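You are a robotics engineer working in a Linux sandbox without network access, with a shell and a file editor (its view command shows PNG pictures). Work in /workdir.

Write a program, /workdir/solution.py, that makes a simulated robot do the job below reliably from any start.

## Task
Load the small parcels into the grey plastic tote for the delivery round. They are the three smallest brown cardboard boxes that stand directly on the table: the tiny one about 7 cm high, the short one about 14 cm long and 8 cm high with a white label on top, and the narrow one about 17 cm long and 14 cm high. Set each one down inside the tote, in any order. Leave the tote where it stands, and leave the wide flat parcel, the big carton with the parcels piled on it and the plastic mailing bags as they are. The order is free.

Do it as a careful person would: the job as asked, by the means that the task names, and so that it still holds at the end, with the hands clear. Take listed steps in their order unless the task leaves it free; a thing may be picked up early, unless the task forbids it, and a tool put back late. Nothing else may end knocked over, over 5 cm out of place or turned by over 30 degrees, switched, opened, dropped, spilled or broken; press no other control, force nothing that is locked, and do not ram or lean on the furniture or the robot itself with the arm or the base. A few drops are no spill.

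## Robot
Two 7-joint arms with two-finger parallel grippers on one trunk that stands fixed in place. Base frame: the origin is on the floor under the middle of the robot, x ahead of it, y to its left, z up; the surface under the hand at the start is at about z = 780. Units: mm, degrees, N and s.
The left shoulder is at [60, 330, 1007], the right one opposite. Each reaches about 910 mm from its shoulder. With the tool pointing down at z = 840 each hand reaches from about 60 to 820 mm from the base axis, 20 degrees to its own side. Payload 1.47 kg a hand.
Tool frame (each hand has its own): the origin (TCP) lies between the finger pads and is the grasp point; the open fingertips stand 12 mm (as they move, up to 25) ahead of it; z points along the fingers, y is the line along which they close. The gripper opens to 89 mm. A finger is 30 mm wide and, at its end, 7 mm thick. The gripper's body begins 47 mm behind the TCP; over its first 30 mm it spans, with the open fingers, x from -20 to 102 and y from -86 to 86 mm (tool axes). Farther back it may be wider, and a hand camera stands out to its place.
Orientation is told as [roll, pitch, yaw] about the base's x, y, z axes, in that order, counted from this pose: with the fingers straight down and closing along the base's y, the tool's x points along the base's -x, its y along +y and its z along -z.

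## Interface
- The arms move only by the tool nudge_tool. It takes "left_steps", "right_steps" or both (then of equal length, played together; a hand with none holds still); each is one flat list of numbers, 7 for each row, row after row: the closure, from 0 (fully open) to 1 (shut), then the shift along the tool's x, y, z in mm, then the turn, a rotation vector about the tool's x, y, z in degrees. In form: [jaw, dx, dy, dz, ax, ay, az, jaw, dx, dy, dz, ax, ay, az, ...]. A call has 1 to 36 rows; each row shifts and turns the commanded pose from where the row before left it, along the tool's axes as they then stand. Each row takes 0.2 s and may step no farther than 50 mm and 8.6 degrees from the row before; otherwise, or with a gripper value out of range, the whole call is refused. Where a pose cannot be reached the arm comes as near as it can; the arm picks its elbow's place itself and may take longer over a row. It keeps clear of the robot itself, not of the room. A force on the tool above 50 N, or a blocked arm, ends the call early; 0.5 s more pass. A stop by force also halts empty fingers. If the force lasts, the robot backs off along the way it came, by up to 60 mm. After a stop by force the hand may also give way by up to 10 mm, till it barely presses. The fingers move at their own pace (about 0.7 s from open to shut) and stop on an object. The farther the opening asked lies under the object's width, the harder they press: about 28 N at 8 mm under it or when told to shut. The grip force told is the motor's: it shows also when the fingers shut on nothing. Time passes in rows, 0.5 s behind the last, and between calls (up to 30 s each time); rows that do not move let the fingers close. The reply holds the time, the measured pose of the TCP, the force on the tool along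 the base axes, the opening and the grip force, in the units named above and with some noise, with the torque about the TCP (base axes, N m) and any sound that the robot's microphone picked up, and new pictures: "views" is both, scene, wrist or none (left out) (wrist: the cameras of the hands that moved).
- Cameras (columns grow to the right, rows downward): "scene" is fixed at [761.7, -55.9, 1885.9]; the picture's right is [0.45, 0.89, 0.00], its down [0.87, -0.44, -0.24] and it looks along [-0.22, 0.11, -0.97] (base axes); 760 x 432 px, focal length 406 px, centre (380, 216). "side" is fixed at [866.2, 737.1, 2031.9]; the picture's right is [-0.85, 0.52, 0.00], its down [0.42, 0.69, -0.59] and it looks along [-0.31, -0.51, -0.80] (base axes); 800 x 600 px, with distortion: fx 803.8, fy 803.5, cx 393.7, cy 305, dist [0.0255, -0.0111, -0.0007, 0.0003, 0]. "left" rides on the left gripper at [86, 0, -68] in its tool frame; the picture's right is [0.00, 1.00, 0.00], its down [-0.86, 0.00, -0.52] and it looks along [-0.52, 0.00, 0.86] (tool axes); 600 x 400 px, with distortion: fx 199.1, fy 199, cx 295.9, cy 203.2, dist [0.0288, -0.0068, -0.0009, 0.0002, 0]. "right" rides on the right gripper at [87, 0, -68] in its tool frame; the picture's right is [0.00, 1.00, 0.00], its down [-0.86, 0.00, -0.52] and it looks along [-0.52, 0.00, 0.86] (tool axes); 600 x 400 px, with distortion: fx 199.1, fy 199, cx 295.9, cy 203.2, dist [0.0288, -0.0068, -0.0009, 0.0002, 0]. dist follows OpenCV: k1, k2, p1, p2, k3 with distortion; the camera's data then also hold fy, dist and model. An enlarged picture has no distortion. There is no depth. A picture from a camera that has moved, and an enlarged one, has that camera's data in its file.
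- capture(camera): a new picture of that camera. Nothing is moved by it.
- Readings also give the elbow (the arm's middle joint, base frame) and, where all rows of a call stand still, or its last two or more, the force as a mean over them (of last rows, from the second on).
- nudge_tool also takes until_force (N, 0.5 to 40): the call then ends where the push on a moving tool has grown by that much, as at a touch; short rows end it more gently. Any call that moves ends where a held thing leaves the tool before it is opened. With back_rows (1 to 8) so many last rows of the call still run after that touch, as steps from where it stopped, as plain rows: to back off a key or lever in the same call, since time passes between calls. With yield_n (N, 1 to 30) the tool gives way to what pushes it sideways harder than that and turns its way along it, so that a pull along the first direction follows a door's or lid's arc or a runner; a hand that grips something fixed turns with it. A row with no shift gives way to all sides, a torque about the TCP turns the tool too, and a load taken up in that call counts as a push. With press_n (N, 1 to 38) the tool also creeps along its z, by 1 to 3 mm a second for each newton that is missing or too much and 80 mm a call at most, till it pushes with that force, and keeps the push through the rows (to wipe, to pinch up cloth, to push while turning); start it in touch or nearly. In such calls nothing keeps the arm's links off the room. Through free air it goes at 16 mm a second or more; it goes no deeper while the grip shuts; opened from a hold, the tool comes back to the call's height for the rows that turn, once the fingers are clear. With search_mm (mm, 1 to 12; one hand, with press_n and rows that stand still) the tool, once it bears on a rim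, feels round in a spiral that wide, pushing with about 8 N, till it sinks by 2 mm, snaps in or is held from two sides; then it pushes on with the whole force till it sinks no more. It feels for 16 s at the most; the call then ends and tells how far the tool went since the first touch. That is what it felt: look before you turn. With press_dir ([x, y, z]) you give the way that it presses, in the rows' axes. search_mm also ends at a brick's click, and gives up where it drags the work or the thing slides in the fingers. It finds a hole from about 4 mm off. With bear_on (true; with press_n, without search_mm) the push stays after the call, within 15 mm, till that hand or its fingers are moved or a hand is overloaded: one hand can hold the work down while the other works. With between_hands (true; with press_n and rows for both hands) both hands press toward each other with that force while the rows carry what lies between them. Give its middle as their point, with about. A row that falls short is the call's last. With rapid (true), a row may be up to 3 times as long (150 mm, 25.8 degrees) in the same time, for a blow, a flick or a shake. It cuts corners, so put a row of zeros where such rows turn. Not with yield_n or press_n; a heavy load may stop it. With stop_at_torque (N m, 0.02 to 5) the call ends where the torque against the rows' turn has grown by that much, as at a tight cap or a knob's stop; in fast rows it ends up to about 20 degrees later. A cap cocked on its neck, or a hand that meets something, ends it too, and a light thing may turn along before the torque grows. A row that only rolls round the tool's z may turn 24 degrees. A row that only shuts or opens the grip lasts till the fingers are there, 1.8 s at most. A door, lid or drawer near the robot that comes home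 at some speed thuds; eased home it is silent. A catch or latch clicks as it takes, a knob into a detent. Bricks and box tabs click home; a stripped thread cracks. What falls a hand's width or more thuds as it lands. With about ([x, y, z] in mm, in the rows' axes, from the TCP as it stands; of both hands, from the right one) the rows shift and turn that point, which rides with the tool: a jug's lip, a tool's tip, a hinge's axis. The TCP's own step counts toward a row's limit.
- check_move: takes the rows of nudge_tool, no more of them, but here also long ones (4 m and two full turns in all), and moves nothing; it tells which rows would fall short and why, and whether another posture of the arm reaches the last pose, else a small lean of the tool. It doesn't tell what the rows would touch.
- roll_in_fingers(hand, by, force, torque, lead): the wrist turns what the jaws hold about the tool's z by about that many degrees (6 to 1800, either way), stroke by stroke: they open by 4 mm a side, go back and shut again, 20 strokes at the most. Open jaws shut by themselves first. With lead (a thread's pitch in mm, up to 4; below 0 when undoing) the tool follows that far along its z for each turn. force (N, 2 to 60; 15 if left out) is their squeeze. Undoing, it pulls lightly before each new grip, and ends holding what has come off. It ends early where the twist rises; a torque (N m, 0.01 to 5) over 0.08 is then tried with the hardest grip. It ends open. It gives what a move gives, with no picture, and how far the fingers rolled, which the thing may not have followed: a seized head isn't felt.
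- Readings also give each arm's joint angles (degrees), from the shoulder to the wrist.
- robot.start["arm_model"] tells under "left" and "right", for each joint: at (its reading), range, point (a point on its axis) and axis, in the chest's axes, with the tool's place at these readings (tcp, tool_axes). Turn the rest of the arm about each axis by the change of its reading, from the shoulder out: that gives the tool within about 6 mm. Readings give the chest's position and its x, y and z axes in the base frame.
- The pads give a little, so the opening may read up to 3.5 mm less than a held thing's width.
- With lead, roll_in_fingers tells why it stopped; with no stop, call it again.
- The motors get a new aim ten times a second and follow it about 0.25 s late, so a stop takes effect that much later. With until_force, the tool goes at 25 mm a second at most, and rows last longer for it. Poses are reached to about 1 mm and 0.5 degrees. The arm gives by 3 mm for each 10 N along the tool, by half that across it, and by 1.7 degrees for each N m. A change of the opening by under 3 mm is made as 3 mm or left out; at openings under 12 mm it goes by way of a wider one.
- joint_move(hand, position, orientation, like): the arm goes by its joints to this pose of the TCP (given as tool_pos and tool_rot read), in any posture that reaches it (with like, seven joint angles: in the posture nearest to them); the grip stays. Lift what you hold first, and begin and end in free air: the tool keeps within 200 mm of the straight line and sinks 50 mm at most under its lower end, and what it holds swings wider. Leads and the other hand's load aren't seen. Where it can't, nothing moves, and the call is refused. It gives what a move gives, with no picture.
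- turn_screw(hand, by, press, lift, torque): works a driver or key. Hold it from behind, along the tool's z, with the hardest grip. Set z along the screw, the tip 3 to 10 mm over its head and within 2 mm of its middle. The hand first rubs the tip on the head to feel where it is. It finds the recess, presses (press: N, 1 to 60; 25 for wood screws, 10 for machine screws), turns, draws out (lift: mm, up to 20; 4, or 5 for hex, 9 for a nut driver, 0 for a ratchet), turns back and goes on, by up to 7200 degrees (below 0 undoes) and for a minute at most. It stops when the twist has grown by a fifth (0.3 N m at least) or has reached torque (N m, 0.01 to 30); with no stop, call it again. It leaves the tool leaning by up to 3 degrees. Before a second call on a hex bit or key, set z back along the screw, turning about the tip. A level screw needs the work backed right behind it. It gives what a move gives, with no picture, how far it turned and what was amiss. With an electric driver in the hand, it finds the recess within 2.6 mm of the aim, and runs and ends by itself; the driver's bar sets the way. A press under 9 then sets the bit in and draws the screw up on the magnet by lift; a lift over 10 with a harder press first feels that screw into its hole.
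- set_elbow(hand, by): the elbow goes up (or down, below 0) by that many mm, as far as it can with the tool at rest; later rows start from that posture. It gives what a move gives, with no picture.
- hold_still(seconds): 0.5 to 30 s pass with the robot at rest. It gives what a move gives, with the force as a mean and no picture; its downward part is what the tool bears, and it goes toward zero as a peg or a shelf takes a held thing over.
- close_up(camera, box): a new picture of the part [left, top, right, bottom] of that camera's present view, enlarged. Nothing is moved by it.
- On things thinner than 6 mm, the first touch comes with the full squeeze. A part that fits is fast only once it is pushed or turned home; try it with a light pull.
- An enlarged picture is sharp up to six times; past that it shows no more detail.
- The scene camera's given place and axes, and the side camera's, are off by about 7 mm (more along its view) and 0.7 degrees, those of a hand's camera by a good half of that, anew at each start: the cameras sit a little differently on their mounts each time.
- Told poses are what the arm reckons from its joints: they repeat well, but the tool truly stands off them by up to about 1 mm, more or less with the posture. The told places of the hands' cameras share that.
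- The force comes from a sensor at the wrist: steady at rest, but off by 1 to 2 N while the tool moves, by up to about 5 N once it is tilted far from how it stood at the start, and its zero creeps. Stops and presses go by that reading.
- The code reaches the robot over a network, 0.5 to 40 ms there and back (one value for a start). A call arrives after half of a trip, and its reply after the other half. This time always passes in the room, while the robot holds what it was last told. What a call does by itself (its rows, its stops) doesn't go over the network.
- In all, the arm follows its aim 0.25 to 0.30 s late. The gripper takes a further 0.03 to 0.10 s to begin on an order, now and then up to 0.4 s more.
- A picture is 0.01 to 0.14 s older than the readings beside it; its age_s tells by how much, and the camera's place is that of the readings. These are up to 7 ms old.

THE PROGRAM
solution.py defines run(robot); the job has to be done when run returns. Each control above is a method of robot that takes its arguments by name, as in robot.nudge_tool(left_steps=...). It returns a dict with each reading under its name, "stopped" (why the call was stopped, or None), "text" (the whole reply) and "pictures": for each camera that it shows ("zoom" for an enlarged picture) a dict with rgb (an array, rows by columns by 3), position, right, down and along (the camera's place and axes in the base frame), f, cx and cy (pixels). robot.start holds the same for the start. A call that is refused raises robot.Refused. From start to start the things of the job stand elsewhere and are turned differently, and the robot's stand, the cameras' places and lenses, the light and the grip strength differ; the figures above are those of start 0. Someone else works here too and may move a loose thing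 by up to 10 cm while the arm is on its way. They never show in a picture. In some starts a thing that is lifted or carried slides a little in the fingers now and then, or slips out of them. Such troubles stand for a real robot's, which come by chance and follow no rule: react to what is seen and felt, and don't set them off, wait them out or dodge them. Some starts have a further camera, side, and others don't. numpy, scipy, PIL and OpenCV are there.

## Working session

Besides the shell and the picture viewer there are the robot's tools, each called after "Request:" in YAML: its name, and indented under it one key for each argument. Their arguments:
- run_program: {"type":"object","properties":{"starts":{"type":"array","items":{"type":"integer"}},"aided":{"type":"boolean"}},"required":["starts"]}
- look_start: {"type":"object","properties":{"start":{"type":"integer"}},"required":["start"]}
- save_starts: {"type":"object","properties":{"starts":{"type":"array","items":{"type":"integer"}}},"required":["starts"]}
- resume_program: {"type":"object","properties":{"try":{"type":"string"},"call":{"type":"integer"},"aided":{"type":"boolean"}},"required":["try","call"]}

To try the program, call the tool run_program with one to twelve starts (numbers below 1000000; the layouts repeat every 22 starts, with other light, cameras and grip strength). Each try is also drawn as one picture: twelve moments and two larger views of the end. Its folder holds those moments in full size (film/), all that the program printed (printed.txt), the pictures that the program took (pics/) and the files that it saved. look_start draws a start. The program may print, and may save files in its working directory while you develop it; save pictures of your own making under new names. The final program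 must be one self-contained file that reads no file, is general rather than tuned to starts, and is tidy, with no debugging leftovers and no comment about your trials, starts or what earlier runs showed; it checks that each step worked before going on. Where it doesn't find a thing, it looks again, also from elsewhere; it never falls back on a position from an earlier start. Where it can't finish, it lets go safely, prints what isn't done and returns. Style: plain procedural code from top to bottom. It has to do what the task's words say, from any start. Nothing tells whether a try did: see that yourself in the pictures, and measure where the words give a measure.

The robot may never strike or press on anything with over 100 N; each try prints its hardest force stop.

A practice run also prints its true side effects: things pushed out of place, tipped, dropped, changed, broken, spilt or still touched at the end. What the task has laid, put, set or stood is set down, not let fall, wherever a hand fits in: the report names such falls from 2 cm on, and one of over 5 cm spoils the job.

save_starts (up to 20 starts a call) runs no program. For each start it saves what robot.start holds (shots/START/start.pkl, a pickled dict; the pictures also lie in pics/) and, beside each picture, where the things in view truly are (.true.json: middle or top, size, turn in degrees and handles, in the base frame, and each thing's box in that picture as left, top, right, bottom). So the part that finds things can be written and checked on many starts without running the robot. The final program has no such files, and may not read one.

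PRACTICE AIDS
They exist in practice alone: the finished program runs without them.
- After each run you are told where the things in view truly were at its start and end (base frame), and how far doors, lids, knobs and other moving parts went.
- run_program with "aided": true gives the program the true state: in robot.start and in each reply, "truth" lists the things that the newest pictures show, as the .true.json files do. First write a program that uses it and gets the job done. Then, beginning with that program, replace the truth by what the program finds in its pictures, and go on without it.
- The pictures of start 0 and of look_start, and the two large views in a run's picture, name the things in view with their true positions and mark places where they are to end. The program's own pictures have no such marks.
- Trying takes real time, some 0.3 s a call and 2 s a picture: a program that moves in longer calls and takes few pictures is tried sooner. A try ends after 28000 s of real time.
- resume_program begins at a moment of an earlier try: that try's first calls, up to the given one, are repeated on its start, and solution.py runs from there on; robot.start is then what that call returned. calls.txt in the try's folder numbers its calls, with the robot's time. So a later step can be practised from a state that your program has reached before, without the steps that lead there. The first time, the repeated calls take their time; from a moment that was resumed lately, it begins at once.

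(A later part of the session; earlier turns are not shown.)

```bash
cd /workdir && cat src/c1_see.py src/c2_find.py
```

```text
# ---------------------------------------------------------------- pictures

def project(view, points):
    """Pixels and depths of base-frame points."""
    local = (points - view["position"]) @ view["axes"].T
    return view["centre"] + view["focal"] * local[..., :2] / np.maximum(local[..., 2:], 1), local[..., 2]


def sample(image, pixels):
    """Values of an image at pixels of any shape; zero outside it."""
    rows = pixels.reshape(len(pixels), -1, 2).astype(np.float32)
    return cv2.remap(image, rows, None, cv2.INTER_LINEAR).reshape(pixels.shape[:-1] + image.shape[2:])


def blur(image, sigma):
    return cv2.GaussianBlur(image, (0, 0), sigma)


def tones(rgb):
    """Log brightness and two log colour ratios."""
    red, green, blue = np.moveaxis(np.log(rgb + 3), -1, 0)
    return np.dstack([green, red - green, green - blue])


def edge_field(rgb):
    """Thin edges as vectors at twice their normal's angle, with a length that saturates at 1."""
    smooth = tones(blur(rgb, 1.0) + 4) * np.float32([1, 3, 2])
    dy, dx = np.gradient(smooth, axis=(0, 1))
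    field = np.dstack([(dx * dx - dy * dy).sum(-1), (2 * dx * dy).sum(-1)])
    power = np.linalg.norm(field, axis=-1) + 1e-9
    ridge = (power / cv2.dilate(power, np.ones((3, 3)))) ** 3
    return field * (ridge / (power + EDGE_CONTRAST ** 2))[..., None]


def materials(rgb, table):
    """How much each pixel looks like a parcel (cardboard or label) and like grey plastic, given the table's tones."""
    light, red, yellow = np.moveaxis(tones(blur(rgb, 1.2)) - table, -1, 0)
    card = np.minimum((red - 0.3 * yellow - 0.03) / 0.015, (yellow - red + 0.15) / 0.05)
    neutral = np.minimum((-0.1 - yellow) / 0.05, (0.1 - np.abs(red + 0.11)) / 0.03)
    label, plastic = np.minimum(neutral, light / 0.15), np.minimum(neutral, 0.5 + (light - blur(light, 8)) / 0.2)
    maps = {"parcel": np.maximum(card, label), "card": card, "plastic": plastic}
    maps = {name: np.float32(np.clip(image, -1, 1)) for name, image in maps.items()}
    slopes = {name + " slope": 3 * np.dstack(np.gradient(blur(image, 2.4))[::-1]) for name, image in maps.items()}
    return maps | slopes


def table_tones(view):
    """The commonest tones among the pixels that show the middle of the table."""
    points = np.dstack(np.meshgrid(np.arange(520, 950, 6), np.arange(-500, 250, 6), [TABLE_Z]))
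    pixels, depth = project(view, points)
    shown = sample(tones(blur(view["rgb"], 1.2)), pixels)[in_view(view, pixels, depth)]
    shown = shown[(shown[:, 2] > 0.07) & (shown[:, 2] > 1.1 * shown[:, 1] - 0.03)]
    alike = np.linalg.norm(shown[::10, None, 1:] - shown[:, 1:], axis=-1) < 0.03
    return np.median(shown[alike[alike.sum(1).argmax()]], axis=0)


def view_from(picture):
    """An undistorted picture with its camera and its edges, thin and widened."""
    focal, centre = np.array([picture["f"], picture.get("fy", picture["f"])]), np.array([picture["cx"], picture["cy"]])
    lens = np.array([[focal[0], 0, centre[0]], [0, focal[1], centre[1]], [0, 0, 1]])
    rgb = np.asarray(picture["rgb"], np.float32)
    distortion = np.array(picture.get("dist", np.zeros(5)), float)
    warp, _ = cv2.initUndistortRectifyMap(lens, distortion, None, lens, rgb.shape[1::-1], cv2.CV_32FC2)
    rgb = cv2.remap(rgb, warp, None, cv2.INTER_LINEAR, borderMode=cv2.BORDER_REPLICATE)
    clear = sample(np.pad(np.full(np.subtract(rgb.shape[:2], 8), 5000, np.float32), 4), warp)
    thin = edge_field(rgb)
    wide = 4 * blur(thin, 2.5)
    wide /= np.maximum(np.linalg.norm(wide, axis=-1, keepdims=True), 1)
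    return {"position": np.array(picture["position"], float), "focal": focal, "centre": centre, "rgb": rgb,
            "axes": np.array([picture["right"], picture["down"], picture["along"]], float),
            "thin": 1.2 * blur(thin, 0.8), "wide": wide, "clear": clear}


def edge_match(view, lines, width, material=None, sides=None):
    """For each piece of these polylines: how well an edge lies on it, with the material on its inner side,
    and the length of it that is seen."""
    pixels, depth = project(view, lines)
    middle, depth = (pixels[..., 1:, :] + pixels[..., :-1, :]) / 2, np.minimum(depth[..., 1:], depth[..., :-1])
    du, dv = np.moveaxis(np.diff(pixels, axis=-2), -1, 0)
    square = du * du + dv * dv + 1e-9
    field = sample(view[width], middle)
    match = (field[..., 0] * (dv * dv - du * du) - 2 * field[..., 1] * du * dv) / square
    if material:
        slope, inward = sample(view[material + " slope"], middle), middle.mean((1, 2), keepdims=True) - middle
        side = sides[:, None] * np.sign(inward[..., 0] * dv - inward[..., 1] * du)
        match = match + 0.5 * side * (slope[..., 0] * dv - slope[..., 1] * du) / np.sqrt(square)
    return match, np.sqrt(square) * depth / view["focal"][0] * in_view(view, middle, depth)


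def in_view(view, pixels, depth):
    return (depth > 20) & (depth < sample(view["clear"], pixels) + 5)


def polylines(segments, pieces):
    segments = np.array(segments, float)
    return np.linspace(segments[:, 0], segments[:, 1], pieces + 1, axis=1)


def climb(score, starts, unit, steps):
    """Raise a score by moving each start along the rows of unit, in ever finer steps."""
    moves = np.array(list(itertools.product((0, -1, 1), repeat=len(unit)))) @ unit
    for step in steps:
        for _ in range(6):
            tried = starts[:, None] + step * moves
            scores = score(tried.reshape(-1, tried.shape[-1])).reshape(tried.shape[:2])
            starts = tried[np.arange(len(tried)), scores.argmax(1)]
            if not scores.argmax(1).any():
                break
    return starts, scores.max(1)


def mount_error(views):
    """How far the hand's camera sits from its told place (tool axes), judged by the wide open fingers."""
    y = FULL_OPENING / 2
    outline = np.array([[(-14, y, -25), (-14, y, -7)], [(-14, y, -7), (-14, y, 11)], [(-13, y, 11.5), (12, y, 11.5)],
                        [(14, y + 2.5, 12), (14, y + 7, 12)], [(14, y + 8, 10), (14, y + 8, -2)],
                        [(14, y + 10, -6), (14, y + 10, -24)]])
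    lines = polylines(np.concatenate([outline, outline * [1, -1, 1]]), 8)

    def score(errors, width):
        total = 0
        for view in views:
            match, weight = edge_match(view, (lines - errors[:, None, None]) @ view["tool"][1].T + view["tool"][0], width)
            total = total + (match * weight).sum((1, 2))
        return total

    grid = np.array(list(itertools.product(range(-12, 13, 2), repeat=3)), float)
    errors = grid[np.argsort(-score(grid, "wide"))[:8]]
    errors, _ = climb(lambda e: score(e, "wide"), errors, np.eye(3), (1.5, 0.7))
    errors, scores = climb(lambda e: score(e, "thin"), errors, np.eye(3), (0.5, 0.25, 0.1))
    return errors[scores.argmax()]


# ---------------------------------------------------------------- finding boxes

def hide_hand(view, opening):
    """Mark the part of a hand's picture that its own palm and fingers cover."""
    half = opening / 2
    finger = np.array([(x, y, z) for x in (-16, 16) for y, z in ((half - 1, 15), (half + 10, 15), (half - 4, -45),
                                                                 (half + 38, -48))])
    palm = np.array([(x, y, z) for y in (-60, 60) for x, z in ((-30, -50), (39, -50), (39, -70), (-30, -70))])
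    for part in (finger, finger * [1, -1, 1], palm):
        pixels, _ = project(view, view["tool"][0] + part @ view["tool"][1].T)
        cv2.fillConvexPoly(view["clear"], cv2.convexHull(np.round(pixels).astype(np.int32)), 0)


def solids(world):
    """The world as plain boxes: the tote as its four walls, the carton with its pile."""
    boxes = [np.append(box[:6], PILE_HEIGHT) if name == "carton" else box for name, box in others(world, "tote").items()]
    for axis, side in itertools.product((0, 1), (-1, 1) if "tote" in world else ()):
        wall = world["tote"].copy()
        wall[:2] += turn_xy(np.eye(2)[axis] * side * (wall[4 + axis] - TOTE_RIM) / 2, wall[3])
        wall[4 + axis] = TOTE_RIM
        boxes.append(wall)
    return boxes


def behind(view, world):
    """The view with everything hidden that lies behind these things."""
    height, width = view["clear"].shape
    pixels = np.dstack(np.meshgrid(np.arange(1, width, 3), np.arange(1, height, 3)))
    rays = (pixels - view["centre"]) / view["focal"] @ view["axes"][:2] + view["axes"][2]
    depth = np.full(rays.shape[:2], np.inf, np.float32)
    for box in solids(world):
        local = np.dstack([turn_xy(rays, -box[3]), rays[..., 2]]) + 1e-9
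        middle = np.append(turn_xy(box[:2] - view["position"][:2], -box[3]), box[2] + box[6] / 2 - view["position"][2])
        reach = np.abs(box[4:] / 2 / local)
        enter, leave = (middle / local - reach).max(-1), (middle / local + reach).min(-1)
        depth = np.where((enter < leave) & (enter > 0), np.minimum(depth, enter), depth).astype(np.float32)
    return dict(view, clear=np.minimum(view["clear"], cv2.resize(depth, (width, height), None, 0, 0, cv2.INTER_NEAREST)))


def material_of(name):
    return {"tote": "plastic", "carton": "card"}.get(name, "parcel")


def rectangle(u, v):
    corners = [(u, v, 1), (-u, v, 1), (-u, -v, 1), (u, -v, 1)]
    return list(zip(corners, corners[1:] + corners[:1]))


def shape_of(name, size):
    """Edges and surface points of a thing in box coordinates, and the faces from which each can be seen."""
    if name == "tote":
        edges = rectangle(*(1 - 3 / size[:2])) + rectangle(*(1 - 2 * TOTE_RIM / size[:2]))
        spots = polylines(rectangle(*(1 - (TOTE_RIM + 1) / size[:2])), 8)[:, 1:].reshape(-1, 3)
        return polylines(edges, 10), np.array([[0, 0, 1]]), np.repeat([1, -1], 4), spots, np.array([[0, 0, 1]])
    shrink = 1 - 4 / size
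    corners = list(itertools.product((-1, 1), repeat=3))
    edges = [(a, b) for a, b in itertools.combinations(corners, 2) if np.dot(a, b) == 1]
    faces = [np.add(a, b) // 2 for a, b in edges]
    if tuple(size) == PARCELS.get(name):
        marks = rectangle(*(LABEL_SIZE / size[:2] / shrink[:2])) if name == "short" else rectangle(0.9, 2 / size[1])[::2]
        edges, faces = edges + marks, faces + [(0, 0, 1)] * len(marks)
    normals = np.repeat(np.array([(0, 0, 1), (1, 0, 0), (-1, 0, 0), (0, 1, 0), (0, -1, 0)]), 9, axis=0)
    spots = np.array([np.insert(pair, np.abs(normal).argmax(), normal.sum())
                      for normal in normals[::9] for pair in itertools.product((-0.75, 0.0, 0.75), repeat=2)])
    lines, spots = [(points * shrink + [0, 0, 1]) / [1, 1, 2] for points in (polylines(edges, 6), spots)]
    return lines, np.array(faces), np.ones(len(lines)), spots, normals


def likeness(views, name, shape, boxes, width):
    """How well each box agrees with the edges and the colours of the views; about 1 at best."""
    if len(boxes) > 2000:
        return np.concatenate([likeness(views, name, shape, part, width) for part in np.array_split(boxes, 2)])
    lines, line_faces, sides, spots, spot_faces = shape
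    lines = box_points(boxes, lines.reshape(-1, 3)).reshape((-1,) + lines.shape)
    spots = box_points(boxes, spots)
    edge, edge_weight, colour, colour_weight = 0, boxes[:, 4], 0, 4
    for view in views:
        eye = view["position"] - boxes[:, :3] - boxes[:, 6:] * [0, 0, 0.5]
        eye = np.column_stack([turn_xy(eye, -boxes[:, 3]), eye[:, 2]])[:, None] / boxes[:, None, 4:] * 2
        match, weight = edge_match(view, lines, width, material_of(name), sides)
        weight *= ((eye * line_faces).max(-1) > 1.05)[..., None]
        edge, edge_weight = edge + (match * weight).sum((1, 2)), edge_weight + weight.sum((1, 2))
        pixels, depth = project(view, spots)
        weight = np.clip(((eye * spot_faces).sum(-1) - 1) / np.linalg.norm(eye, axis=-1) * 2, 0, 1)
        weight = weight * in_view(view, pixels, depth)
        match = sample(view[material_of(name)], pixels)
        colour, colour_weight = colour + (match * weight).sum(1), colour_weight + weight.sum(1)
    return edge / edge_weight + 0.3 * colour / colour_weight


def best_fit(views, name, boxes, spacing):
    """Settle the likeliest few of these boxes onto the edges near them; the best one and its likeness."""
    shape = shape_of(name, boxes[0, 4:])
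    unit = np.eye(7)[[0, 1, 3]] * [1, 1, 1, np.degrees(2 / boxes[0, 4]), 1, 1, 1]
    boxes = boxes[np.argsort(-likeness(views, name, shape, boxes, "wide"))]
    starts = []
    while len(boxes) and len(starts) < 8:
        starts.append(boxes[0])
        apart = np.abs(boxes[:, :2] - boxes[0, :2]).max(1) > 1.5 * spacing
        boxes = boxes[apart | (np.abs(wrap(boxes[:, 3] - boxes[0, 3], 180)) > 20)]
    boxes, _ = climb(lambda b: likeness(views, name, shape, b, "wide"), np.array(starts), unit, (spacing / 2, spacing / 4))
    boxes, scores = climb(lambda b: likeness(views, name, shape, b, "thin"), boxes, unit, (3, 1.2, 0.5, 0.2))
    return boxes[scores.argmax()], scores.max()


def others(world, name):
    return {other: box for other, box in world.items() if other != name}


def track(views, name, world):
    """The best fit of a known thing close to where it was last seen, and its likeness."""
    box = world[name]
    turn = np.degrees(2 / box[4])
    shifts = [(x, y, 0, a * turn, 0, 0, 0) for x, y, a in itertools.product(range(-12, 13, 3), repeat=3) if abs(a) < 7]
    return best_fit([behind(view, others(world, name)) for view in views], name, box + shifts, 3.0)


def search(views, name, size, world, area):
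    """The likeliest place in the area for a thing of this size that keeps clear of the known things."""
    views = [behind(view, world) for view in views]
    step = 6 + size[0] / 35
    places = np.array(list(itertools.product(*[np.arange(low, high, step) for low, high in area], [TABLE_Z])))
    room = np.full(len(places), np.inf)
    for other, box in world.items() if name != "tote" else ():
        gap = outline_distance(places, box, box[4:6])
        if other == "tote":
            inside = -outline_distance(places, box, TOTE_INSIDE)
            places[inside > 0, 2] += TOTE_FLOOR
            gap = np.maximum(gap, inside)
        room = np.minimum(room, gap)
    core = np.array([(u, v, w) for u, v in ((0, 0), (1, 0), (-1, 0), (0, 1), (0, -1)) for w in (0.1, 1)])
    core *= (0.35 * size[1], 0.35 * size[1], size[2])
    votes, seen = 0, 0
    for view in views:
        pixels, depth = project(view, places + core[:, None])
        visible = in_view(view, pixels, depth)
        votes = votes + (visible * sample(view[material_of(name)], pixels)).sum(0)
        seen = seen + visible.sum(0)
    places = places[(votes > 0.2 * seen) & (room > size[1] / 2 - 20)]
    yaws = np.arange(0, 180, np.degrees(2 * step / size[0]))
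    boxes = np.array([[*place, yaw, *size] for place in places for yaw in yaws])
    return best_fit(views, name, boxes, step) if len(boxes) else (None, 0.0)
```

```bash
cd /workdir && cat src/d_plan.py src/e_move.py src/z_aided.py
```

```text
# ---------------------------------------------------------------- planning

def opening_for(box):
    return min(FULL_OPENING, box[5] + 14)


def grasp_pose(box, grip):
    """The pose for a grip [flip, tilt, setback]; the setback is toward the end that the hand leans over."""
    flip, tilt, setback = grip
    heading = box[..., 3] + flip
    xy = box[..., :2] + turn_xy(np.array([-setback, 0.0]), heading)
    z = box[..., 2] + box[..., 6] - (25 - 0.25 * tilt)
    return np.concatenate([xy, np.stack([z, heading, np.full_like(z, tilt)], -1)], -1)


def crowding(gap):
    """A cost that is small for a roomy gap and steep for a tight one."""
    return np.exp(np.minimum((12 - gap) / 4, 12))


def reach_cost(hand, pose, rise):
    """Cost of a pose that must be held from this far above all the way down."""
    axis = tool_axes(pose)[..., 2]
    over = np.maximum(stretch(hand, pose[..., :3], axis), stretch(hand, pose[..., :3] + [0, 0, rise], axis))
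    return crowding(12 - 2 * over) * np.where(over > 8, 1e3, 0.3) + crowding(162 - np.abs(twist(hand, pose)))


def fixed_gap(world, balls, moving):
    """Least gap to the tote, the flat parcel, the carton and the parcels that are not about to be moved."""
    gap = tote_gap(balls, world["tote"])
    for name, box in world.items():
        if name != "tote" and name not in moving:
            gap = np.minimum(gap, box_gap(balls, box))
    return gap


def grips_for(world, name, moving):
    """The cheapest grip for each hand and each way round, as (cost, hand, grip)."""
    box = world[name]
    grips = []
    for hand, flip in itertools.product(SHOULDER, (0, 180)):
        choices = [(flip, tilt, share * box[4]) for tilt in range(0, 45, 5) for share in (-0.2, -0.1, 0, 0.1, 0.2)]
        poses = np.array([grasp_pose(box, grip) for grip in choices])
        balls = hand_balls(hand, poses, opening_for(box))
        cost = crowding(fixed_gap(world, balls, moving)) + reach_cost(hand, poses, 55)
        cost += [tilt / 15 + (setback / 18) ** 2 for _, tilt, setback in choices]
        crowded = cost + sum(crowding(box_gap(balls, world[other])) for other in moving if other != name)
        grips += [(cost[i], hand, choices[i]) for i in {int(np.argmin(cost)), int(np.argmin(crowded))}]
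    least = min(cost for cost, _, _ in grips)
    return [grip for grip in grips if grip[0] < 2 * least + 10]


def moves_for(world, name, moving, grips):
    """Candidate ways of putting one parcel into the tote, with the cost of each on its own."""
    box, tote = world[name], world["tote"]
    cells = np.array(list(itertools.product(range(-132, 133, 12), range(-84, 85, 12), (0, 90, 180, 270))), float)
    spots = np.tile(box, (len(cells), 1))
    spots[:, :2] = tote[:2] + turn_xy(cells[:, :2], tote[3])
    spots[:, 2] = TABLE_Z + TOTE_FLOOR
    spots[:, 3] = tote[3] + cells[:, 2]
    spots = spots[tote_gap(parcel_balls(spots), tote) > 6]
    moves = []
    for grip_cost, hand, grip in grips:
        poses = grasp_pose(spots, grip)
        balls = np.concatenate([hand_balls(hand, poses, opening_for(box)), parcel_balls(spots)], -2)
        costs = grip_cost + crowding(fixed_gap(world, balls, moving)) + reach_cost(hand, poses, 150)
        pick = grasp_pose(box, grip)
        costs += np.abs(twist(hand, poses) - twist(hand, pick)) / 600
        pick_balls = hand_balls(hand, pick, opening_for(box))
        blocked = {other: crowding(box_gap(pick_balls, world[other])) for other in moving if other != name}
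        moves += [{"name": name, "hand": hand, "grip": grip, "spot": spot, "balls": b, "cost": c, "blocked": blocked}
                  for spot, b, c in zip(spots, balls, costs)]
    least = min(move["cost"] for move in moves)
    return [move for move in moves if move["cost"] < 2 * least + 20]


def best_move(world, moving, first=None, grips=None):
    """The first move of the roomiest way to load all of these parcels, and that way's cost."""
    moves = {name: moves_for(world, name, moving, grips if grips and name == first else grips_for(world, name, moving))
             for name in moving}
    spots = {name: np.array([m["spot"] for m in moves[name]]) for name in moving}
    balls = {name: np.array([m["balls"] for m in moves[name]], np.float32) for name in moving}
    random = np.random.default_rng(0)
    best = (np.inf, None)
    for order in itertools.permutations(moving):
        if first not in (None, order[0]):
            continue
        own = [np.array([m["cost"] + sum(m["blocked"][later] for later in order[k + 1:]) for m in moves[name]])
               for k, name in enumerate(order)]

        def total(chosen):
            cost = sum(own[k][chosen[k]] for k in range(len(order)))
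            for i, k in itertools.combinations(range(len(order)), 2):
                cost = cost + crowding(box_gap(balls[order[k]][chosen[k]], spots[order[i]][chosen[i]]))
            return cost

        drawn = np.array([random.integers(len(costs), size=3000) for costs in own])
        for chosen in drawn.T[np.argsort(total(drawn))[:3]].tolist():
            for k in list(range(len(order))) * 2:
                chosen[k] = int(np.argmin(total(chosen[:k] + [np.arange(len(own[k]))] + chosen[k + 1:])))
            best = min(best, (float(total(chosen)), moves[order[0]][chosen[0]]), key=lambda pair: pair[0])
    return best[1], best[0]


# ---------------------------------------------------------------- motion

def tool_frame(reading, hand):
    angles = Rotation.from_euler("xyz", reading[hand + "_tool_rot"], degrees=True)
    return np.array(reading[hand + "_tool_pos"], float), angles.as_matrix() @ np.diag([-1.0, 1.0, -1.0])


def present_pose(reading, hand):
    position, axes = tool_frame(reading, hand)
    heading = np.degrees(np.arctan2(axes[0, 1], -axes[1, 1]))
    return np.append(position, [heading, np.degrees(np.arcsin(axes[2, 0]))])


def reachable_axes(hand, pose):
    """The pose's axes, leaned away from the shoulder as little as it takes to be within reach."""
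    axes = tool_axes(pose)
    hinge = np.append(turn_xy(np.array([0.0, -1.0]), bearing(hand, pose)), 0)
    leaned = Rotation.from_rotvec(np.arange(0, 40, 0.5)[:, None] * hinge, degrees=True).as_matrix() @ axes
    over = stretch(hand, pose[:3], leaned[:, :, 2])
    return leaned[np.argmin(np.maximum(over, 8))]


def path_rows(reading, hand, poses, jaw, step):
    """Rows that lead through the poses without turning the last joint through its end stop."""
    position, axes = tool_frame(reading, hand)
    here = present_pose(reading, hand)
    joint = reading[hand + "_joint angles"][6] * (1 if hand == "left" else -1)
    here[3] = bearing(hand, here) + joint + wrap(twist(hand, here) - joint)
    rows = []
    for pose in poses:
        there = np.array(pose, float)
        there[3] = bearing(hand, there) + twist(hand, there)
        count = int(np.ceil(max(np.linalg.norm((there - here)[:3]) / step, np.linalg.norm((there - here)[3:]) / 8, 1)))
        for between in np.linspace(here, there, count + 1)[1:]:
            goal = reachable_axes(hand, between)
            turn = Rotation.from_matrix(axes.T @ goal).as_rotvec(degrees=True)
            parts = int(np.linalg.norm(turn) // 8.5) + 1
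            for part in range(parts):
                rows.append([jaw, *(axes.T @ (between[:3] - position) / parts), *(turn / parts)])
                axes = axes @ Rotation.from_rotvec(turn / parts, degrees=True).as_matrix()
            position = between[:3]
        here = there
    return rows


def play(state, hand, rows, **options):
    """Run rows, in as many calls as it takes; False if a call was stopped."""
    for i in range(0, len(rows), 36):
        steps = {hand + "_steps": [float(value) for row in rows[i:i + 36] for value in row]}
        state["reading"] = state["robot"].nudge_tool(**steps, **options)
        trace(state, hand, rows[i:i + 36], options)
        if state["reading"]["stopped"]:
            return False
    return True


def move(state, hand, *poses, step=45.0, **options):
    rows = path_rows(state["reading"], hand, poses, state["jaw"][hand], step)
    return play(state, hand, rows + [[state["jaw"][hand], 0, 0, 0, 0, 0, 0]] * 3, **options)


def set_jaws(state, hand, opening):
    state["jaw"][hand] = float(np.clip(1 - opening / FULL_OPENING, 0, 1))
    play(state, hand, [[state["jaw"][hand], 0, 0, 0, 0, 0, 0]] * 3)


def at_height(pose, z):
    return np.array([pose[0], pose[1], z, pose[3], pose[4]], float)


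def drawn_in(hand, pose):
    """The pose pulled toward the shoulder, to where the hand has room to turn."""
    out = pose[:2] - SHOULDER[hand][:2]
    return np.append(SHOULDER[hand][:2] + out * min(1.0, TURN_RADIUS / np.linalg.norm(out)), pose[2:])


def travel(state, hand, pose, height=TRAVEL_Z, **options):
    """Go to a pose by way of the free air above everything on the table."""
    here = present_pose(state["reading"], hand)
    up, over = at_height(here, max(height, here[2])), at_height(pose, max(height, pose[2]))
    way = [up, drawn_in(hand, up), drawn_in(hand, over), over, np.array(pose, float)]
    return move(state, hand, *[b for a, b in zip([here] + way, way) if np.abs(b - a).max() > 0.1], **options)


def park(state, hand):
    if np.linalg.norm(present_pose(state["reading"], hand)[:3] - PARK[hand][:3]) > 20:
        travel(state, hand, PARK[hand])


import pickle, time, builtins
def print(*a):
    with open('trace.txt','a') as f: builtins.print(*a, file=f)
LOG = []
TEST = False
def trace(state, hand, rows, options):
    r = state["reading"]
    for t in r.get("truth", []): state["truth"][t["name"]] = t
    print(f"  [{r['t']:.1f}] {hand} n={len(rows)} {options} pose={present_pose(r,hand).round(1).tolist()} w={r[hand+'_width']} g={r[hand+'_gripper_force']} F={r[hand+'_ft_force']} T={r[hand+'_ft_torque']} q={np.round(r[hand+'_joint angles']).astype(int).tolist()} stop={(r['stopped'] or '')[:130]}")
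    extra = [l for l in r["text"].split("\n") if not l.startswith(("t:", "left_", "right_", "chest", "stops so far", "stopped in", "left joints", "right joints"))]
    if extra: print("     TEXT", extra)

def shot(state, cam, tag, box=None):
    z = state["robot"].close_up(camera=cam, box=box) if box else state["robot"].capture(camera=cam)
    for t in z.get("truth", []): state["truth"][t["name"]] = t
    pic = dict(z["pictures"]["zoom" if box else cam]); pic.pop("rgb")
    LOG.append({"tag": tag, "cam": cam, "zoom": box, "pic": pic, "n": state["robot"]._n, "truth": dict(state["truth"]), "reading": {k: v for k, v in state["reading"].items() if k not in ("pictures", "truth")}})
    pickle.dump(LOG, open("log.pkl", "wb"))

def true_world(state):
    w = {}
    for key, name in (("tiny parcel", "tiny"), ("short parcel", "short"), ("narrow parcel", "narrow"), ("tote box", "tote"), ("wide flat parcel", "flat")):
        if key not in state["truth"]: continue
        t = state["truth"][key]; a, b, h = t["size"]
        w[name] = np.array([t["centre"][0], t["centre"][1], t["centre"][2] - h / 2, t["yaw"] + (90 if b > a else 0), max(a, b), min(a, b), h])
        if t["tilt"]: print("TILTED", t)
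    if "flat" in w:
        state.setdefault("carton", np.array([*(w["flat"][:2] + [878 - 776, -174 + 335] + turn_xy(np.array([172.5, -130]), 64)), 780, 64, 345, 260, 500]))
        w["carton"] = state["carton"]
    return w

def run(robot):
    state = {"robot": robot, "reading": robot.start, "jaw": {"left": 0.0, "right": 0.0}, "truth": {t["name"]: t for t in robot.start["truth"]}}
    park(state, "right")
    travel(state, "left", (560, 170, 1200, -25, 35)); shot(state, "left", "surveyL")
    park(state, "left")
    shot(state, "scene", "parked")
    for i, pose in enumerate([(420, -250, 1200, 0, 25), (600, -320, 1200, 15, 40), (560, 60, 1200, 0, 35)]):
        travel(state, "right", pose); shot(state, "right", f"survey{i}")
    for attempt in range(9):
        world = true_world(state)
        moving = [n for n in PARCELS if not in_tote(world[n], world["tote"]) and state["truth"][n + " parcel"]["tilt"] < 10]
        if not moving: break
        t0 = time.process_time(); lost = False
        mv, cost = best_move(world, moving)
        name, hand, grip = mv["name"], mv["hand"], mv["grip"]
        print("PLAN", name, hand, grip, mv["spot"].round().tolist(), round(mv["cost"], 1), round(cost, 1), "cpu", round(time.process_time() - t0, 1))
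        park(state, "left" if hand == "right" else "right")
        box = world[name]; pose = grasp_pose(box, grip); top = box[2] + box[6]
        state["jaw"][hand] = 1 - opening_for(box) / FULL_OPENING
        travel(state, hand, at_height(pose, top + 130))
        e0 = state["reading"][hand + "_elbow"]
        state["reading"] = robot.set_elbow(hand=hand, by=200); trace(state, hand, [], {"elbow": (e0, state["reading"][hand + "_elbow"])})
        shot(state, hand, "high_" + name)
        if np.abs(true_world(state)[name] - box)[:4].max() > 3: print("MOVED high", true_world(state)[name] - box); continue
        move(state, hand, at_height(pose, top + 32))
        shot(state, hand, "low_" + name); shot(state, hand, "lowzoom_" + name, [150, 70, 450, 270])
        if np.abs(true_world(state)[name] - box)[:4].max() > 3: print("MOVED low", true_world(state)[name] - box); continue
        if not move(state, hand, pose, step=4, until_force=6):
            move(state, hand, at_height(pose, top + 60)); shot(state, hand, "blocked_" + name); continue
        under = 6 if name == "short" else 100
        if name == "short" and TEST:
            for u in (0, 0.5, 1, 1.5, 2, 2.5):
                print("ASK", box[5] - u); set_jaws(state, hand, box[5] - u); set_jaws(state, hand, box[5] - u); set_jaws(state, hand, 89)
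        set_jaws(state, hand, box[5] - under)
        shot(state, hand, "shut_" + name)
        place = grasp_pose(mv["spot"], grip)
        carry = pose[2] + 180 + 45
        ok = move(state, hand, at_height(pose, carry), step=30) and travel(state, hand, at_height(place, carry), height=carry, step=35)
        shot(state, hand, "held_" + name); shot(state, "scene", "over_" + name)
        if np.abs(true_world(state)["tote"] - world["tote"])[:4].max() > 3: print("TOTE MOVED", true_world(state)["tote"] - world["tote"])
        if ok and state["reading"][hand + "_width"] > 60:
            move(state, hand, at_height(place, place[2] + 30), step=20, until_force=6) and move(state, hand, at_height(place, place[2] - 8), step=2.5, until_force=4)
            print("LANDED", present_pose(state["reading"], hand)[2] - place[2])
        else: print("LOST"); lost = True
        set_jaws(state, hand, opening_for(box))
        here = present_pose(state["reading"], hand)
        move(state, hand, at_height(here, here[2] + 50), step=15)
        move(state, hand, at_height(here, TRAVEL_Z))
        set_jaws(state, hand, FULL_OPENING)
        shot(state, hand, "after_" + name); shot(state, "scene", "after_" + name)
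        if lost:
            park(state, "left")
            for i, pose in enumerate([(420, -250, 1200, 0, 25), (600, -320, 1200, 15, 40), (560, 60, 1200, 0, 35)]):
                travel(state, "right", pose); shot(state, "right", f"again{attempt}_{i}")
        print("PLACED off by", (true_world(state)[name] - mv["spot"]).round(1).tolist())
    park(state, "left")
    travel(state, "right", (420, -250, 1200, 0, 25)); shot(state, "right", "final")
    park(state, "right"); shot(state, "scene", "final")
```

```bash
cd /workdir && cat kit.py mk.py c6.py c7.py c9.py t3.py ev.sh build_aided.sh
```

```text
import numpy as np, json, glob, pickle, cv2
from scipy.spatial.transform import Rotation as Rot
R0=np.diag([-1.,1,-1])
def truth(s):
    T={}
    for f in glob.glob(f'/workdir/shots/{s}/pics/*.true.json'):
        for t in json.load(open(f))['things']: T[t['name']]=t
    return T
def start(s): return pickle.load(open(f'/workdir/shots/{s}/start.pkl','rb'))
def loadpic(f):
    p=json.load(open(f[:-4]+'.json')); p={k:(np.array(v) if isinstance(v,list) else v) for k,v in p.items()}
    p['rgb']=cv2.imread(f)[:,:,::-1].copy(); return p
def project(p,X):
    X=np.asarray(X,float)-p['position']
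    z=X@p['along']; x=X@p['right']/z; y=X@p['down']/z
    if 'dist' in p:
        k1,k2,p1,p2,k3=p['dist']; r=x*x+y*y; g=1+r*(k1+r*(k2+r*k3))
        x,y=x*g+2*p1*x*y+p2*(r+2*x*x), y*g+p1*(r+2*y*y)+2*p2*x*y
    return np.stack([p['cx']+p['f']*x,p['cy']+p.get('fy',p['f'])*y],-1)
def ray(p,uv):
    K=np.array([[p['f'],0,p['cx']],[0,p.get('fy',p['f']),p['cy']],[0,0,1.]])
    n=cv2.undistortPoints(np.array(uv,float).reshape(-1,1,2),K,np.array(p.get('dist',np.zeros(5)),float)).reshape(-1,2)
    return n[:,:1]*p['right']+n[:,1:]*p['down']+p['along']
def onplane(p,uv,z):
    d=ray(p,uv); return p['position']+d*((z-p['position'][2])/d[:,2:])
def corners(c,size,yaw):
    s=np.array([[x,y,z] for z in(-1,1) for x,y in((-1,-1),(1,-1),(1,1),(-1,1))])*np.array(size)/2
    return s@Rot.from_euler('z',yaw,degrees=True).as_matrix().T+c
E12=[(0,1),(1,2),(2,3),(3,0),(4,5),(5,6),(6,7),(7,4),(0,4),(1,5),(2,6),(3,7)]
def drawbox(im,p,c,size,yaw,col=(0,255,0),k=1):
    C=corners(np.array(c),size,yaw)
    for a,b in E12:
        P=C[a]+np.linspace(0,1,12)[:,None]*(C[b]-C[a])
        if ((P-p['position'])@p['along']).min()<10: continue
        uv=(project(p,P)+.5)*k-.5
        cv2.polylines(im,[np.round(uv*16).astype(np.int32)],False,col,1,cv2.LINE_AA,4)
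def fk(m,q):
    q=np.atleast_2d(q); n=len(q)
    R=np.tile(np.eye(3),(n,1,1)); t=np.tile([0,0,1007.],(n,1)); P=[];A=[]
    for j in range(7):
        a=np.array(m['axis'][j]);a/=np.linalg.norm(a);p=np.array(m['point'][j])
        P.append(R@p+t);A.append(R@a)
        Rj=Rot.from_rotvec(np.radians(q[:,j]-m['at'][j])[:,None]*a).as_matrix()
        t=t+np.einsum('nij,nj->ni',R,p-Rj@p); R=R@Rj
    return R@np.array(m['tcp'])+t, R@np.array(m['tool_axes']).T, np.stack(P,1), np.stack(A,1)
def ik(m,p,R,q,it=60):
    q=np.array(q,float); lo,hi=np.array(m['range']).T
    for i in range(it):
        t,Rt,P,A=fk(m,q)
        e=np.hstack([(p-t)/300,Rot.from_matrix(R@Rt.transpose(0,2,1)).as_rotvec()])
        J=np.concatenate([np.cross(A,t[:,None]-P)/300,A],2).transpose(0,2,1)
        dq=np.einsum('nji,nj->ni',J,np.linalg.solve(J@J.transpose(0,2,1)+1e-3*np.eye(6),e[...,None])[...,0])
        dq*=np.minimum(1,0.3/(np.abs(dq).max(1,keepdims=True)+1e-9))
        q=np.clip(q+np.degrees(dq),lo+2,hi-2)
    return q,np.linalg.norm(e,axis=1)*300,P
def runlog(d):
    L=pickle.load(open(f'{d}/log.pkl','rb'))
    for e in L:
        f=glob.glob(f"{d}/pics/{e['n']:03d}_*.png")
        e['pic']['rgb']=cv2.imread(f[0])[:,:,::-1].copy()
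    return L
def grid(ims,n,size=(600,400)):
    ims=[cv2.resize(i,size,interpolation=cv2.INTER_AREA) for i in ims]
    while len(ims)%n: ims.append(ims[0]*0)
    return np.vstack([np.hstack(ims[i:i+n]) for i in range(0,len(ims),n)])
def runlog(d):
    L=pickle.load(open(f'{d}/log.pkl','rb'))
    fs=[f for f in sorted(glob.glob(f"{d}/pics/*.png")) if '/000_' not in f]
    for e,f in zip(L,fs):
        if 'rgb' not in e['pic']: e['pic']['rgb']=cv2.imread(f)[:,:,::-1].copy()
    return L
NAMES={"tiny parcel":"tiny","short parcel":"short","narrow parcel":"narrow","tote box":"tote","wide flat parcel":"flat"}
def tbox(t):
    a,b,h=t['size']; c=t['centre']
    return np.array([c[0],c[1],c[2]-h/2,t['yaw']+(90 if b>a else 0),max(a,b),min(a,b),h],float)
def tworld(T):
    w={n:tbox(T[k]) for k,n in NAMES.items() if k in T}
    if 'flat' in w:
        c,s=np.cos(np.radians(64)),np.sin(np.radians(64))
        w['carton']=np.array([w['flat'][0]+102+c*172.5+s*130,w['flat'][1]+161+s*172.5-c*130,780,64,345,260,205])
    return w
RUNS=[f'runs/007_start{s}' for s in (2,3,4,5,6,7,9)]+['runs/006_start0']+[f'runs/008_start{s}' for s in (8,10,11,12,13,14,15,16,18,19,20,21)]
_runlog=runlog
def runlog(d):
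    L=_runlog(d); s=int(d.split('start')[-1]); fl=None
    for e in L[::-1]:
        fl=e['truth'].get('wide flat parcel',fl)
    for s2 in (s,s+22,s%22):
        if fl is None and glob.glob(f'/workdir/shots/{s2}'): fl=truth(s2).get('wide flat parcel')
    for e in L:
        if fl: e['truth'].setdefault('wide flat parcel',fl)
    return L
def views_of(S,L):
    """all hand views of a log, calibrated"""
    out=[]
    for h in('left','right'):
        V=[]
        for e in L:
            if e['cam']==h and not e['zoom']:
                v=S.view_from(e['pic']); v['tool']=S.tool_frame(e['reading'],h); v['e']=e; v['tag']=e['tag']; v['hand']=h; v['width']=e['reading'][h+'_width']; V.append(v)
        W=[v for v in V if v['width']>88 and v['tag'][:4] in('surv','high','afte')][:4]
        if not W: continue
        E=S.mount_error(W)
        for v in V: v['position']=v['position']+v['tool'][1]@E; S.hide_hand(v,v['width'])
        T=S.table_tones(([v for v in V if v['tag'] in('survey2','surveyL')]+V)[0])
        for v in V: v.update(S.materials(v['rgb'],T)); v['T']=T
        out+=V
    return sorted(out,key=lambda v:v['e']['n'])

def drawb(im,S,v,b,col,k=1):
    U=np.array([[x,y,z] for z in(0,1) for x,y in((-1,-1),(1,-1),(1,1),(-1,1))],float); uv,d=S.project(v,S.box_points(b,U))
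    for a,c in E12:
        if min(d[a],d[c])>20: cv2.line(im,tuple(np.round(((uv[a]+.5)*k-.5)*16).astype(int).tolist()),tuple(np.round(((uv[c]+.5)*k-.5)*16).astype(int).tolist()),col,1,cv2.LINE_AA,4)
import sys,types,glob
def load(*parts):
    m=types.ModuleType('S'); fs=[f for p in parts for f in sorted(glob.glob(f'/workdir/src/{p}*_*.py'))]
    exec(compile(''.join(open(f).read() for f in fs),'S','exec'),m.__dict__); return m
from kit import *
import mk,time; S=mk.load('a','b','c','d','e')
from multiprocessing import Pool
cv2.setNumThreads(1)
def one(d):
    L=runlog(d); V=[v for v in views_of(S,[e for e in L if e['tag'][:4]=='surv']) if v['tag'][:4]=='surv']
    T=tworld([v for v in V if v['tag']=='survey2'][0]['e']['truth']); W={}; out=f'{d[5:]:12s}'; t=time.time()
    for n,size in [('tote',S.TOTE_SIZE),('flat',S.FLAT_SIZE),('carton',S.CARTON_SIZE)]+[(n,S.PARCELS[n]) for n in('narrow','short','tiny')]:
        b,s=S.search(V,n,size,W,S.TABLE_AREA); W[n]=b.copy(); W[n][6]=500 if n=='carton' else b[6]
        if n not in T: out+=f' | {n[:3]} {s:.2f} ?'; continue
        e=b-T[n]; out+=f' | {n[:3]} {s:.2f} {e[0]:4.0f}{e[1]:4.0f}{S.wrap(e[3],180):4.0f}'
        if n in S.PARCELS:
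            b2,s2=S.search(V,n,size,W,S.TABLE_AREA); out+=f' ({s2:.2f})'
    return out+f' {time.time()-t:.0f}s'
if __name__=='__main__':
    with Pool(2) as p:
        for o in p.imap(one,RUNS): print(o,flush=True)
from kit import *
import mk,time,collections; S=mk.load('a','b','c','d','e')
from multiprocessing import Pool
cv2.setNumThreads(1); np.set_printoptions(precision=2,suppress=True,linewidth=200)
def one(d):
    rng=np.random.default_rng(1); out=[]
    for v in views_of(S,runlog(d)):
        kind,_,n=v['tag'].partition('_')
        if kind not in('high','low','held','after'): continue
        TT=v['e']['truth']; T=tworld(TT)
        if TT[n+' parcel']['tilt']>20: continue
        for tgt in ([n] if kind in('high','low') else ['tote'] if kind=='held' else [n,'tote']):
            if kind=='after' and tgt!='tote' and not S.in_tote(T[n],T['tote']): continue
            W=dict(T); W[tgt]=T[tgt]+np.r_[rng.uniform(-8,8,2),0,rng.uniform(-2,2),0,0,0]
            b,s=S.track([v],tgt,W); e=b-T[tgt]; e[:2]=S.turn_xy(e[:2],-T[tgt][3])
            a=rng.uniform(0,6.3); W[tgt]=T[tgt]+np.r_[rng.uniform(25,80)*np.array([np.cos(a),np.sin(a)]),0,rng.uniform(-15,15),0,0,0]
            b2,s2=S.track([v],tgt,W)
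            out.append((kind,tgt,d[5:]+':'+n,s,e[0],e[1],e[3],s2))
    return out
if __name__=='__main__':
    with Pool(2) as p: R=sum(p.map(one,RUNS),[])
    G=collections.defaultdict(list)
    for r in R: G[r[:2]].append(r)
    for k,g in sorted(G.items()):
        A=np.array([r[3:] for r in g]); print(k,len(g),'score',np.sort(A[:,0])[[0,1,len(A)//2]],g[A[:,0].argmin()][2],'along',np.abs(A[:,1]).max().round(1),'across mean/sd/max',np.array([A[:,2].mean(),A[:,2].std(),np.abs(A[:,2]).max()]),g[np.abs(A[:,2]).argmax()][2],'yaw',np.abs(A[:,3]).max().round(1),'false',np.sort(A[:,4])[-3:])
from kit import *
import mk,time,collections; S=mk.load('a','b','c','d','e')
from multiprocessing import Pool
cv2.setNumThreads(1); np.set_printoptions(precision=2,suppress=True,linewidth=200)
def one(d):
    rng=np.random.default_rng(1); out=[]; L=runlog(d); V=views_of(S,L)
    e0=[e for e in L if e['tag']=='parked'][0]; T0=tworld([e for e in L if e['tag']=='survey2'][0]['truth'])
    v0=S.view_from(e0['pic']); TT=S.table_tones(v0); v0.update(S.materials(v0['rgb'],TT))
    b,s0=S.search([v0],'tote',S.TOTE_SIZE,{},[(x-40,x+40) for x in T0['tote'][:2]]); off=T0['tote']-b
    cal=(d[5:],round(s0,2),off[:2],round(S.wrap(off[3],180),1),TT)
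    for i,e in enumerate(L):
        kind,_,n=e['tag'].partition('_')
        if kind!='over': continue
        v=[v for v in V if v['e'] is L[i-1]][0]
        if not 60<v['width']<87 or e['reading'][v['hand']+'_gripper_force']<5: continue
        u=S.view_from(e['pic']); u.update(S.materials(u['rgb'],TT)); u['position'][:2]+=off[:2]
        T=tworld(e['truth']); c=T['tote'][:2]+rng.uniform(-70,70,2); t=time.time()
        r=[]
        for VV in([u],[u,v]):
            b,s=S.search(VV,'tote',S.TOTE_SIZE,{n:T[n]},[(x-120,x+120) for x in c]); er=b-T['tote']; er[3]=S.wrap(er[3],180); r+=[round(s,2),er[[0,1,3]]]
        im=np.clip(u['rgb']*1.3,0,255).astype(np.uint8); drawb(im,S,u,b,(0,255,0))
        out.append((d[5:]+':'+n,*r,im))
    return cal,out
if __name__=='__main__':
    with Pool(2) as p: R=p.map(one,RUNS)
    for c,_ in R: print(*c)
    R=sum([r for _,r in R],[])
    for k in(1,3):
        R.sort(key=lambda r:-np.abs(r[k+1]).max())
        for r in R[:6]: print(*r[:5])
        print(np.sort([r[k] for r in R])[:20])
    cv2.imwrite('my/a.png',grid([r[5] for r in R[:6]],3,(570,324))[:,:,::-1])
from kit import *
import solution as S, time
for s in range(22):
    if s==17: continue
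    w=S.true_world({'truth':truth(s)})
    moving=list(S.PARCELS); out=f'{s:2d} '
    t0=time.time()
    while moving:
        mv,c=S.best_move(w,moving)
        u=S.turn_xy(mv['spot'][:2]-w['tote'][:2],-w['tote'][3]).round().astype(int).tolist()
        out+=f"| {mv['name']} {mv['hand'][0]} t{mv['grip'][1]} s{mv['grip'][2]:.0f} {u} tw{S.twist(mv['hand'],S.grasp_pose(w[mv['name']],mv['grip'])):.0f}>{S.twist(mv['hand'],S.grasp_pose(mv['spot'],mv['grip'])):.0f} c{mv['cost']:.1f}/{c:.1f} "
        w[mv['name']]=mv['spot']; moving.remove(mv['name'])
    print(out,round(time.time()-t0,1))
# usage: ev.sh runprefix : short event list per start
for d in $(ls -d /workdir/runs/$1_start* | sort -V); do echo "== ${d##*/}"; awk '/^PLAN/{printf "\n  %s %s %s%s",$2,$3,$4,$5; g=0} /g=([5-9]|[1-9][0-9])\./{ if(!g){match($0,/w=[0-9.]* g=[0-9.]*/); printf " %s", substr($0,RSTART,RLENGTH); g=1}} /left the tool/{match($0,/pose=[^]]*/); printf " SLIP@%s", substr($0,RSTART+6,RLENGTH-6)} /passed its limit/{printf " FORCE"} /blocked/{printf " BLOCKED"} /TEXT/{printf " %s",$0} /MOVED/{printf " %s",$0} /^LANDED/{printf " land %.1f",$2} /^PLACED/{$1=$2=$3=""; if(!($0 ~ /\[-?[0-2]\.[0-9], -?[0-2]\.[0-9],/)) printf " off%s",$0}' $d/trace.txt | tr -s ' ' | sed 1d; echo; done
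cd /workdir; cat src/a_head.py src/b_geom.py src/d_plan.py src/e_move.py src/z_aided.py > solution.py
```

View /workdir/start0/pics/000_side.png

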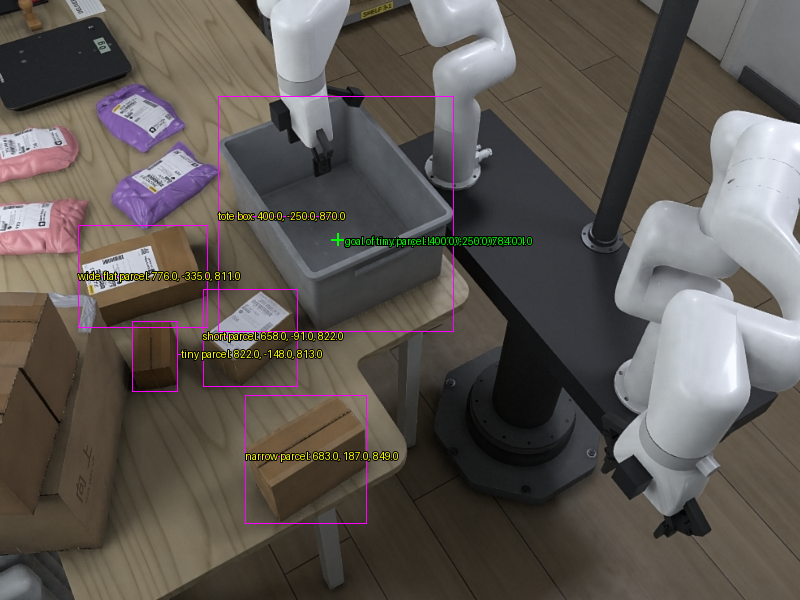

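```bash
cd /workdir && (time python c6.py) 2>&1 | tail -26; python c7.py; ./ev.sh 008 | head -80
```

```text
007_start2   | tot 0.97    4   0   0 | fla 0.96    4   1   0 | car 0.54   -1   8  -1 | nar 0.70    0  -1   0 (0.34) | sho 0.90    2   0  -1 (0.48) | tin 0.77    4   2   1 (0.50) 9s
007_start3   | tot 0.88    4  -1   0 | fla 0.95    5   0  -0 | car 0.64   -1   6  -2 | nar 0.71    3  -1   2 (0.38) | sho 0.88    4   1   0 (0.46) | tin 0.81    5   2   1 (0.39) 10s
007_start4   | tot 0.90   -1   2   1 | fla 0.90   -4   4   0 | car 0.56  -12   7  -2 | nar 0.69   -2  -1  -1 (0.42) | sho 0.88   -2   3   0 (0.42) | tin 0.73   -4   3   1 (0.49) 18s
007_start5   | tot 0.92    3   1  -0 | fla 0.98    3  -0   0 | car 0.56   -2   7  -2 | nar 0.79    4  -0  -1 (0.40) | sho 0.94    5   2  -0 (0.43) | tin 0.77    4   1  -0 (0.27) 8s
007_start6   | tot 0.90    0   1  -0 | fla 0.89   -2  -0  -0 | car 0.53   -6   1  -2 | nar 0.79    2   1  -0 (0.33) | sho 0.84    0  -2   0 (0.44) | tin 0.74   -1   1  -1 (0.62) 10s
007_start7   | tot 0.85    6   2   0 | fla 0.88    8   5   0 | car 0.49   14   6   5 | nar 0.74    2   3   1 (0.44) | sho 0.87    5   7   0 (0.46) | tin 0.78    9   7   1 (0.47) 15s
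007_start9   | tot 0.86    1   3  -1 | fla 0.89   -3   2  -0 | car 0.52   -3   1  -2 | nar 0.64    3   1  -2 (0.32) | sho 0.88    2   2   0 (0.44) | tin 0.75   -1   0  -1 (0.47) 11s
006_start0   | tot 0.85    4   2   0 | fla 0.99    6   3   0 | car 0.60    0  10  -2 | nar 0.70    3   6   2 (0.33) | sho 0.94    6   4   1 (0.48) | tin 0.78    6   5   1 (0.41) 9s
008_start8   | tot 0.84    3   2   0 | fla 0.91    2   2   0 | car 0.59   -4   7  -2 | nar 0.86    2   0  -1 (0.35) | sho 0.90    2   2   1 (0.39) | tin 0.78    2   1   0 (0.50) 20s
008_start10  | tot 0.85    1   3   0 | fla 0.84    1   4   0 | car 0.57   -6  11  -3 | nar 0.64    0   3   0 (0.38) | sho 0.83    1   3  -0 (0.34) | tin 0.68    2   3  -1 (0.42) 15s
008_start11  | tot 0.81    0  -1  -0 | fla 0.95   -3  -2   0 | car 0.64   -9   0  -3 | nar 0.74    0  -3   1 (0.46) | sho 0.88   -0  -2   0 (0.43) | tin 0.76   -1  -3  -1 (0.57) 28s
008_start12  | tot 0.87    0   1  -1 | fla 0.81   -3   0   0 | car 0.64   -4   1  -2 | nar 0.82    1  -1  -0 (0.37) | sho 0.85    0  -2   0 (0.41) | tin 0.61   -2  -1  -1 (0.60) 12s
008_start13  | tot 0.74    1  -2   0 | fla 0.92    1   2   1 | car 0.55   45  14  89 | nar 0.76   -6  -2   2 (0.51) | sho 0.86   -1  -2   0 (0.51) | tin 0.71    0   1   2 (0.45) 24s
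008_start14  | tot 0.81    1  -0  -0 | fla 0.88   -0  -1  -0 | car 0.58   -2   4  -0 | nar 0.81   -2  -2   0 (0.34) | sho 0.86   -0  -1   0 (0.46) | tin 0.69   -0  -0  -0 (0.61) 18s
008_start15  | tot 0.92   -1   1  -0 | fla 0.94   -3  -1  -0 | car 0.66   -8   4  -2 | nar 0.68   -1  -1   0 (0.27) | sho 0.96   -1  -2  -0 (0.33) | tin 0.75   -2  -0  -0 (0.38) 12s
008_start16  | tot 0.84    0   2   0 | fla 0.93   -1   4  -0 | car 0.53   -5   7  -2 | nar 0.84   -1   1   0 (0.38) | sho 0.91    0   4   0 (0.45) | tin 0.70   -2   3  -0 (0.30) 18s
008_start18  | tot 0.88    3   1   0 | fla 0.91    3   1   0 | car 0.59   -3   7  -1 | nar 0.76    2  -0  -0 (0.32) | sho 0.93    4   1   1 (0.33) | tin 0.78    3   1   0 (0.34) 16s
008_start19  | tot 0.84   -1   1  -0 | fla 0.99   -3   4   0 | car 0.56   -5   7  -1 | nar 0.78   -3   0  -0 (0.32) | sho 0.99   -1   1   1 (0.49) | tin 0.79   -3   3   0 (0.42) 13s
008_start20  | tot 0.93   -1   1  -0 | fla 0.78   -3   2   0 | car 0.57   -8   7  -2 | nar 0.81   -5   1   1 (0.37) | sho 0.85   -2   1   1 (0.41) | tin 0.64   -4   2   0 (0.36) 17s
008_start21  | tot 0.80    2   0   0 | fla 1.04    0  -0   0 | car 0.61   -4   5  -2 | nar 0.79    3  -2  -0 (0.35) | sho 1.00    1   0   0 (0.34) | tin 0.84    1  -2   0 (0.45) 12s

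real	2m41.889s
user	5m14.794s
sys	0m3.312s
('after', 'narrow') 19 score [0.6  0.61 0.65] 008_start20:narrow along 5.2 across mean/sd/max [-0.1   1.68  3.27] 007_start7:narrow yaw 1.4 false [0.5  0.57 0.69]
('after', 'short') 20 score [0.6  0.88 0.96] 007_start4:short along 4.0 across mean/sd/max [0.88 1.23 3.5 ] 008_start19:short yaw 0.9 false [0.96 0.96 0.97]
('after', 'tiny') 19 score [0.7  0.71 0.81] 007_start3:tiny along 3.9 across mean/sd/max [0.64 1.92 5.46] 007_start3:tiny yaw 1.2 false [0.81 0.83 0.84]
('after', 'tote') 67 score [0.   0.   0.81] 008_start12:short along 16.6 across mean/sd/max [ 0.45  2.97 18.3 ] 008_start12:short yaw 1.4 false [0.87 0.9  0.9 ]
('held', 'tote') 68 score [0.  0.  0.7] 007_start2:tiny along 13.2 across mean/sd/max [-0.36  5.26 18.81] 007_start7:short yaw 2.5 false [0.69 0.75 0.82]
('high', 'narrow') 25 score [0.6  0.65 0.71] 007_start7:narrow along 3.9 across mean/sd/max [-0.38  0.8   2.11] 008_start20:narrow yaw 1.3 false [0.49 0.53 0.65]
('high', 'short') 23 score [0.63 0.66 0.84] 007_start6:short along 3.6 across mean/sd/max [0.96 0.73 2.52] 008_start19:short yaw 0.8 false [0.86 0.86 0.88]
('high', 'tiny') 21 score [0.7  0.72 0.77] 008_start8:tiny along 4.4 across mean/sd/max [-0.07  0.91  2.69] 007_start3:tiny yaw 0.8 false [0.5  0.6  0.69]
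('low', 'narrow') 25 score [0.53 0.56 0.65] 007_start7:narrow along 4.8 across mean/sd/max [-0.39  0.76  2.49] 007_start7:narrow yaw 1.3 false [0.58 0.6  0.64]
('low', 'short') 23 score [0.42 0.44 0.66] 007_start6:short along 20.1 across mean/sd/max [0.37 0.58 1.42] 008_start21:short yaw 1.0 false [0.41 0.43 0.44]
('low', 'tiny') 21 score [0.66 0.66 0.74] 007_start7:tiny along 3.1 across mean/sd/max [0.28 0.72 2.61] 007_start3:tiny yaw 0.9 false [0.37 0.4  0.45]bash: ./ev.sh: Permission denied
```

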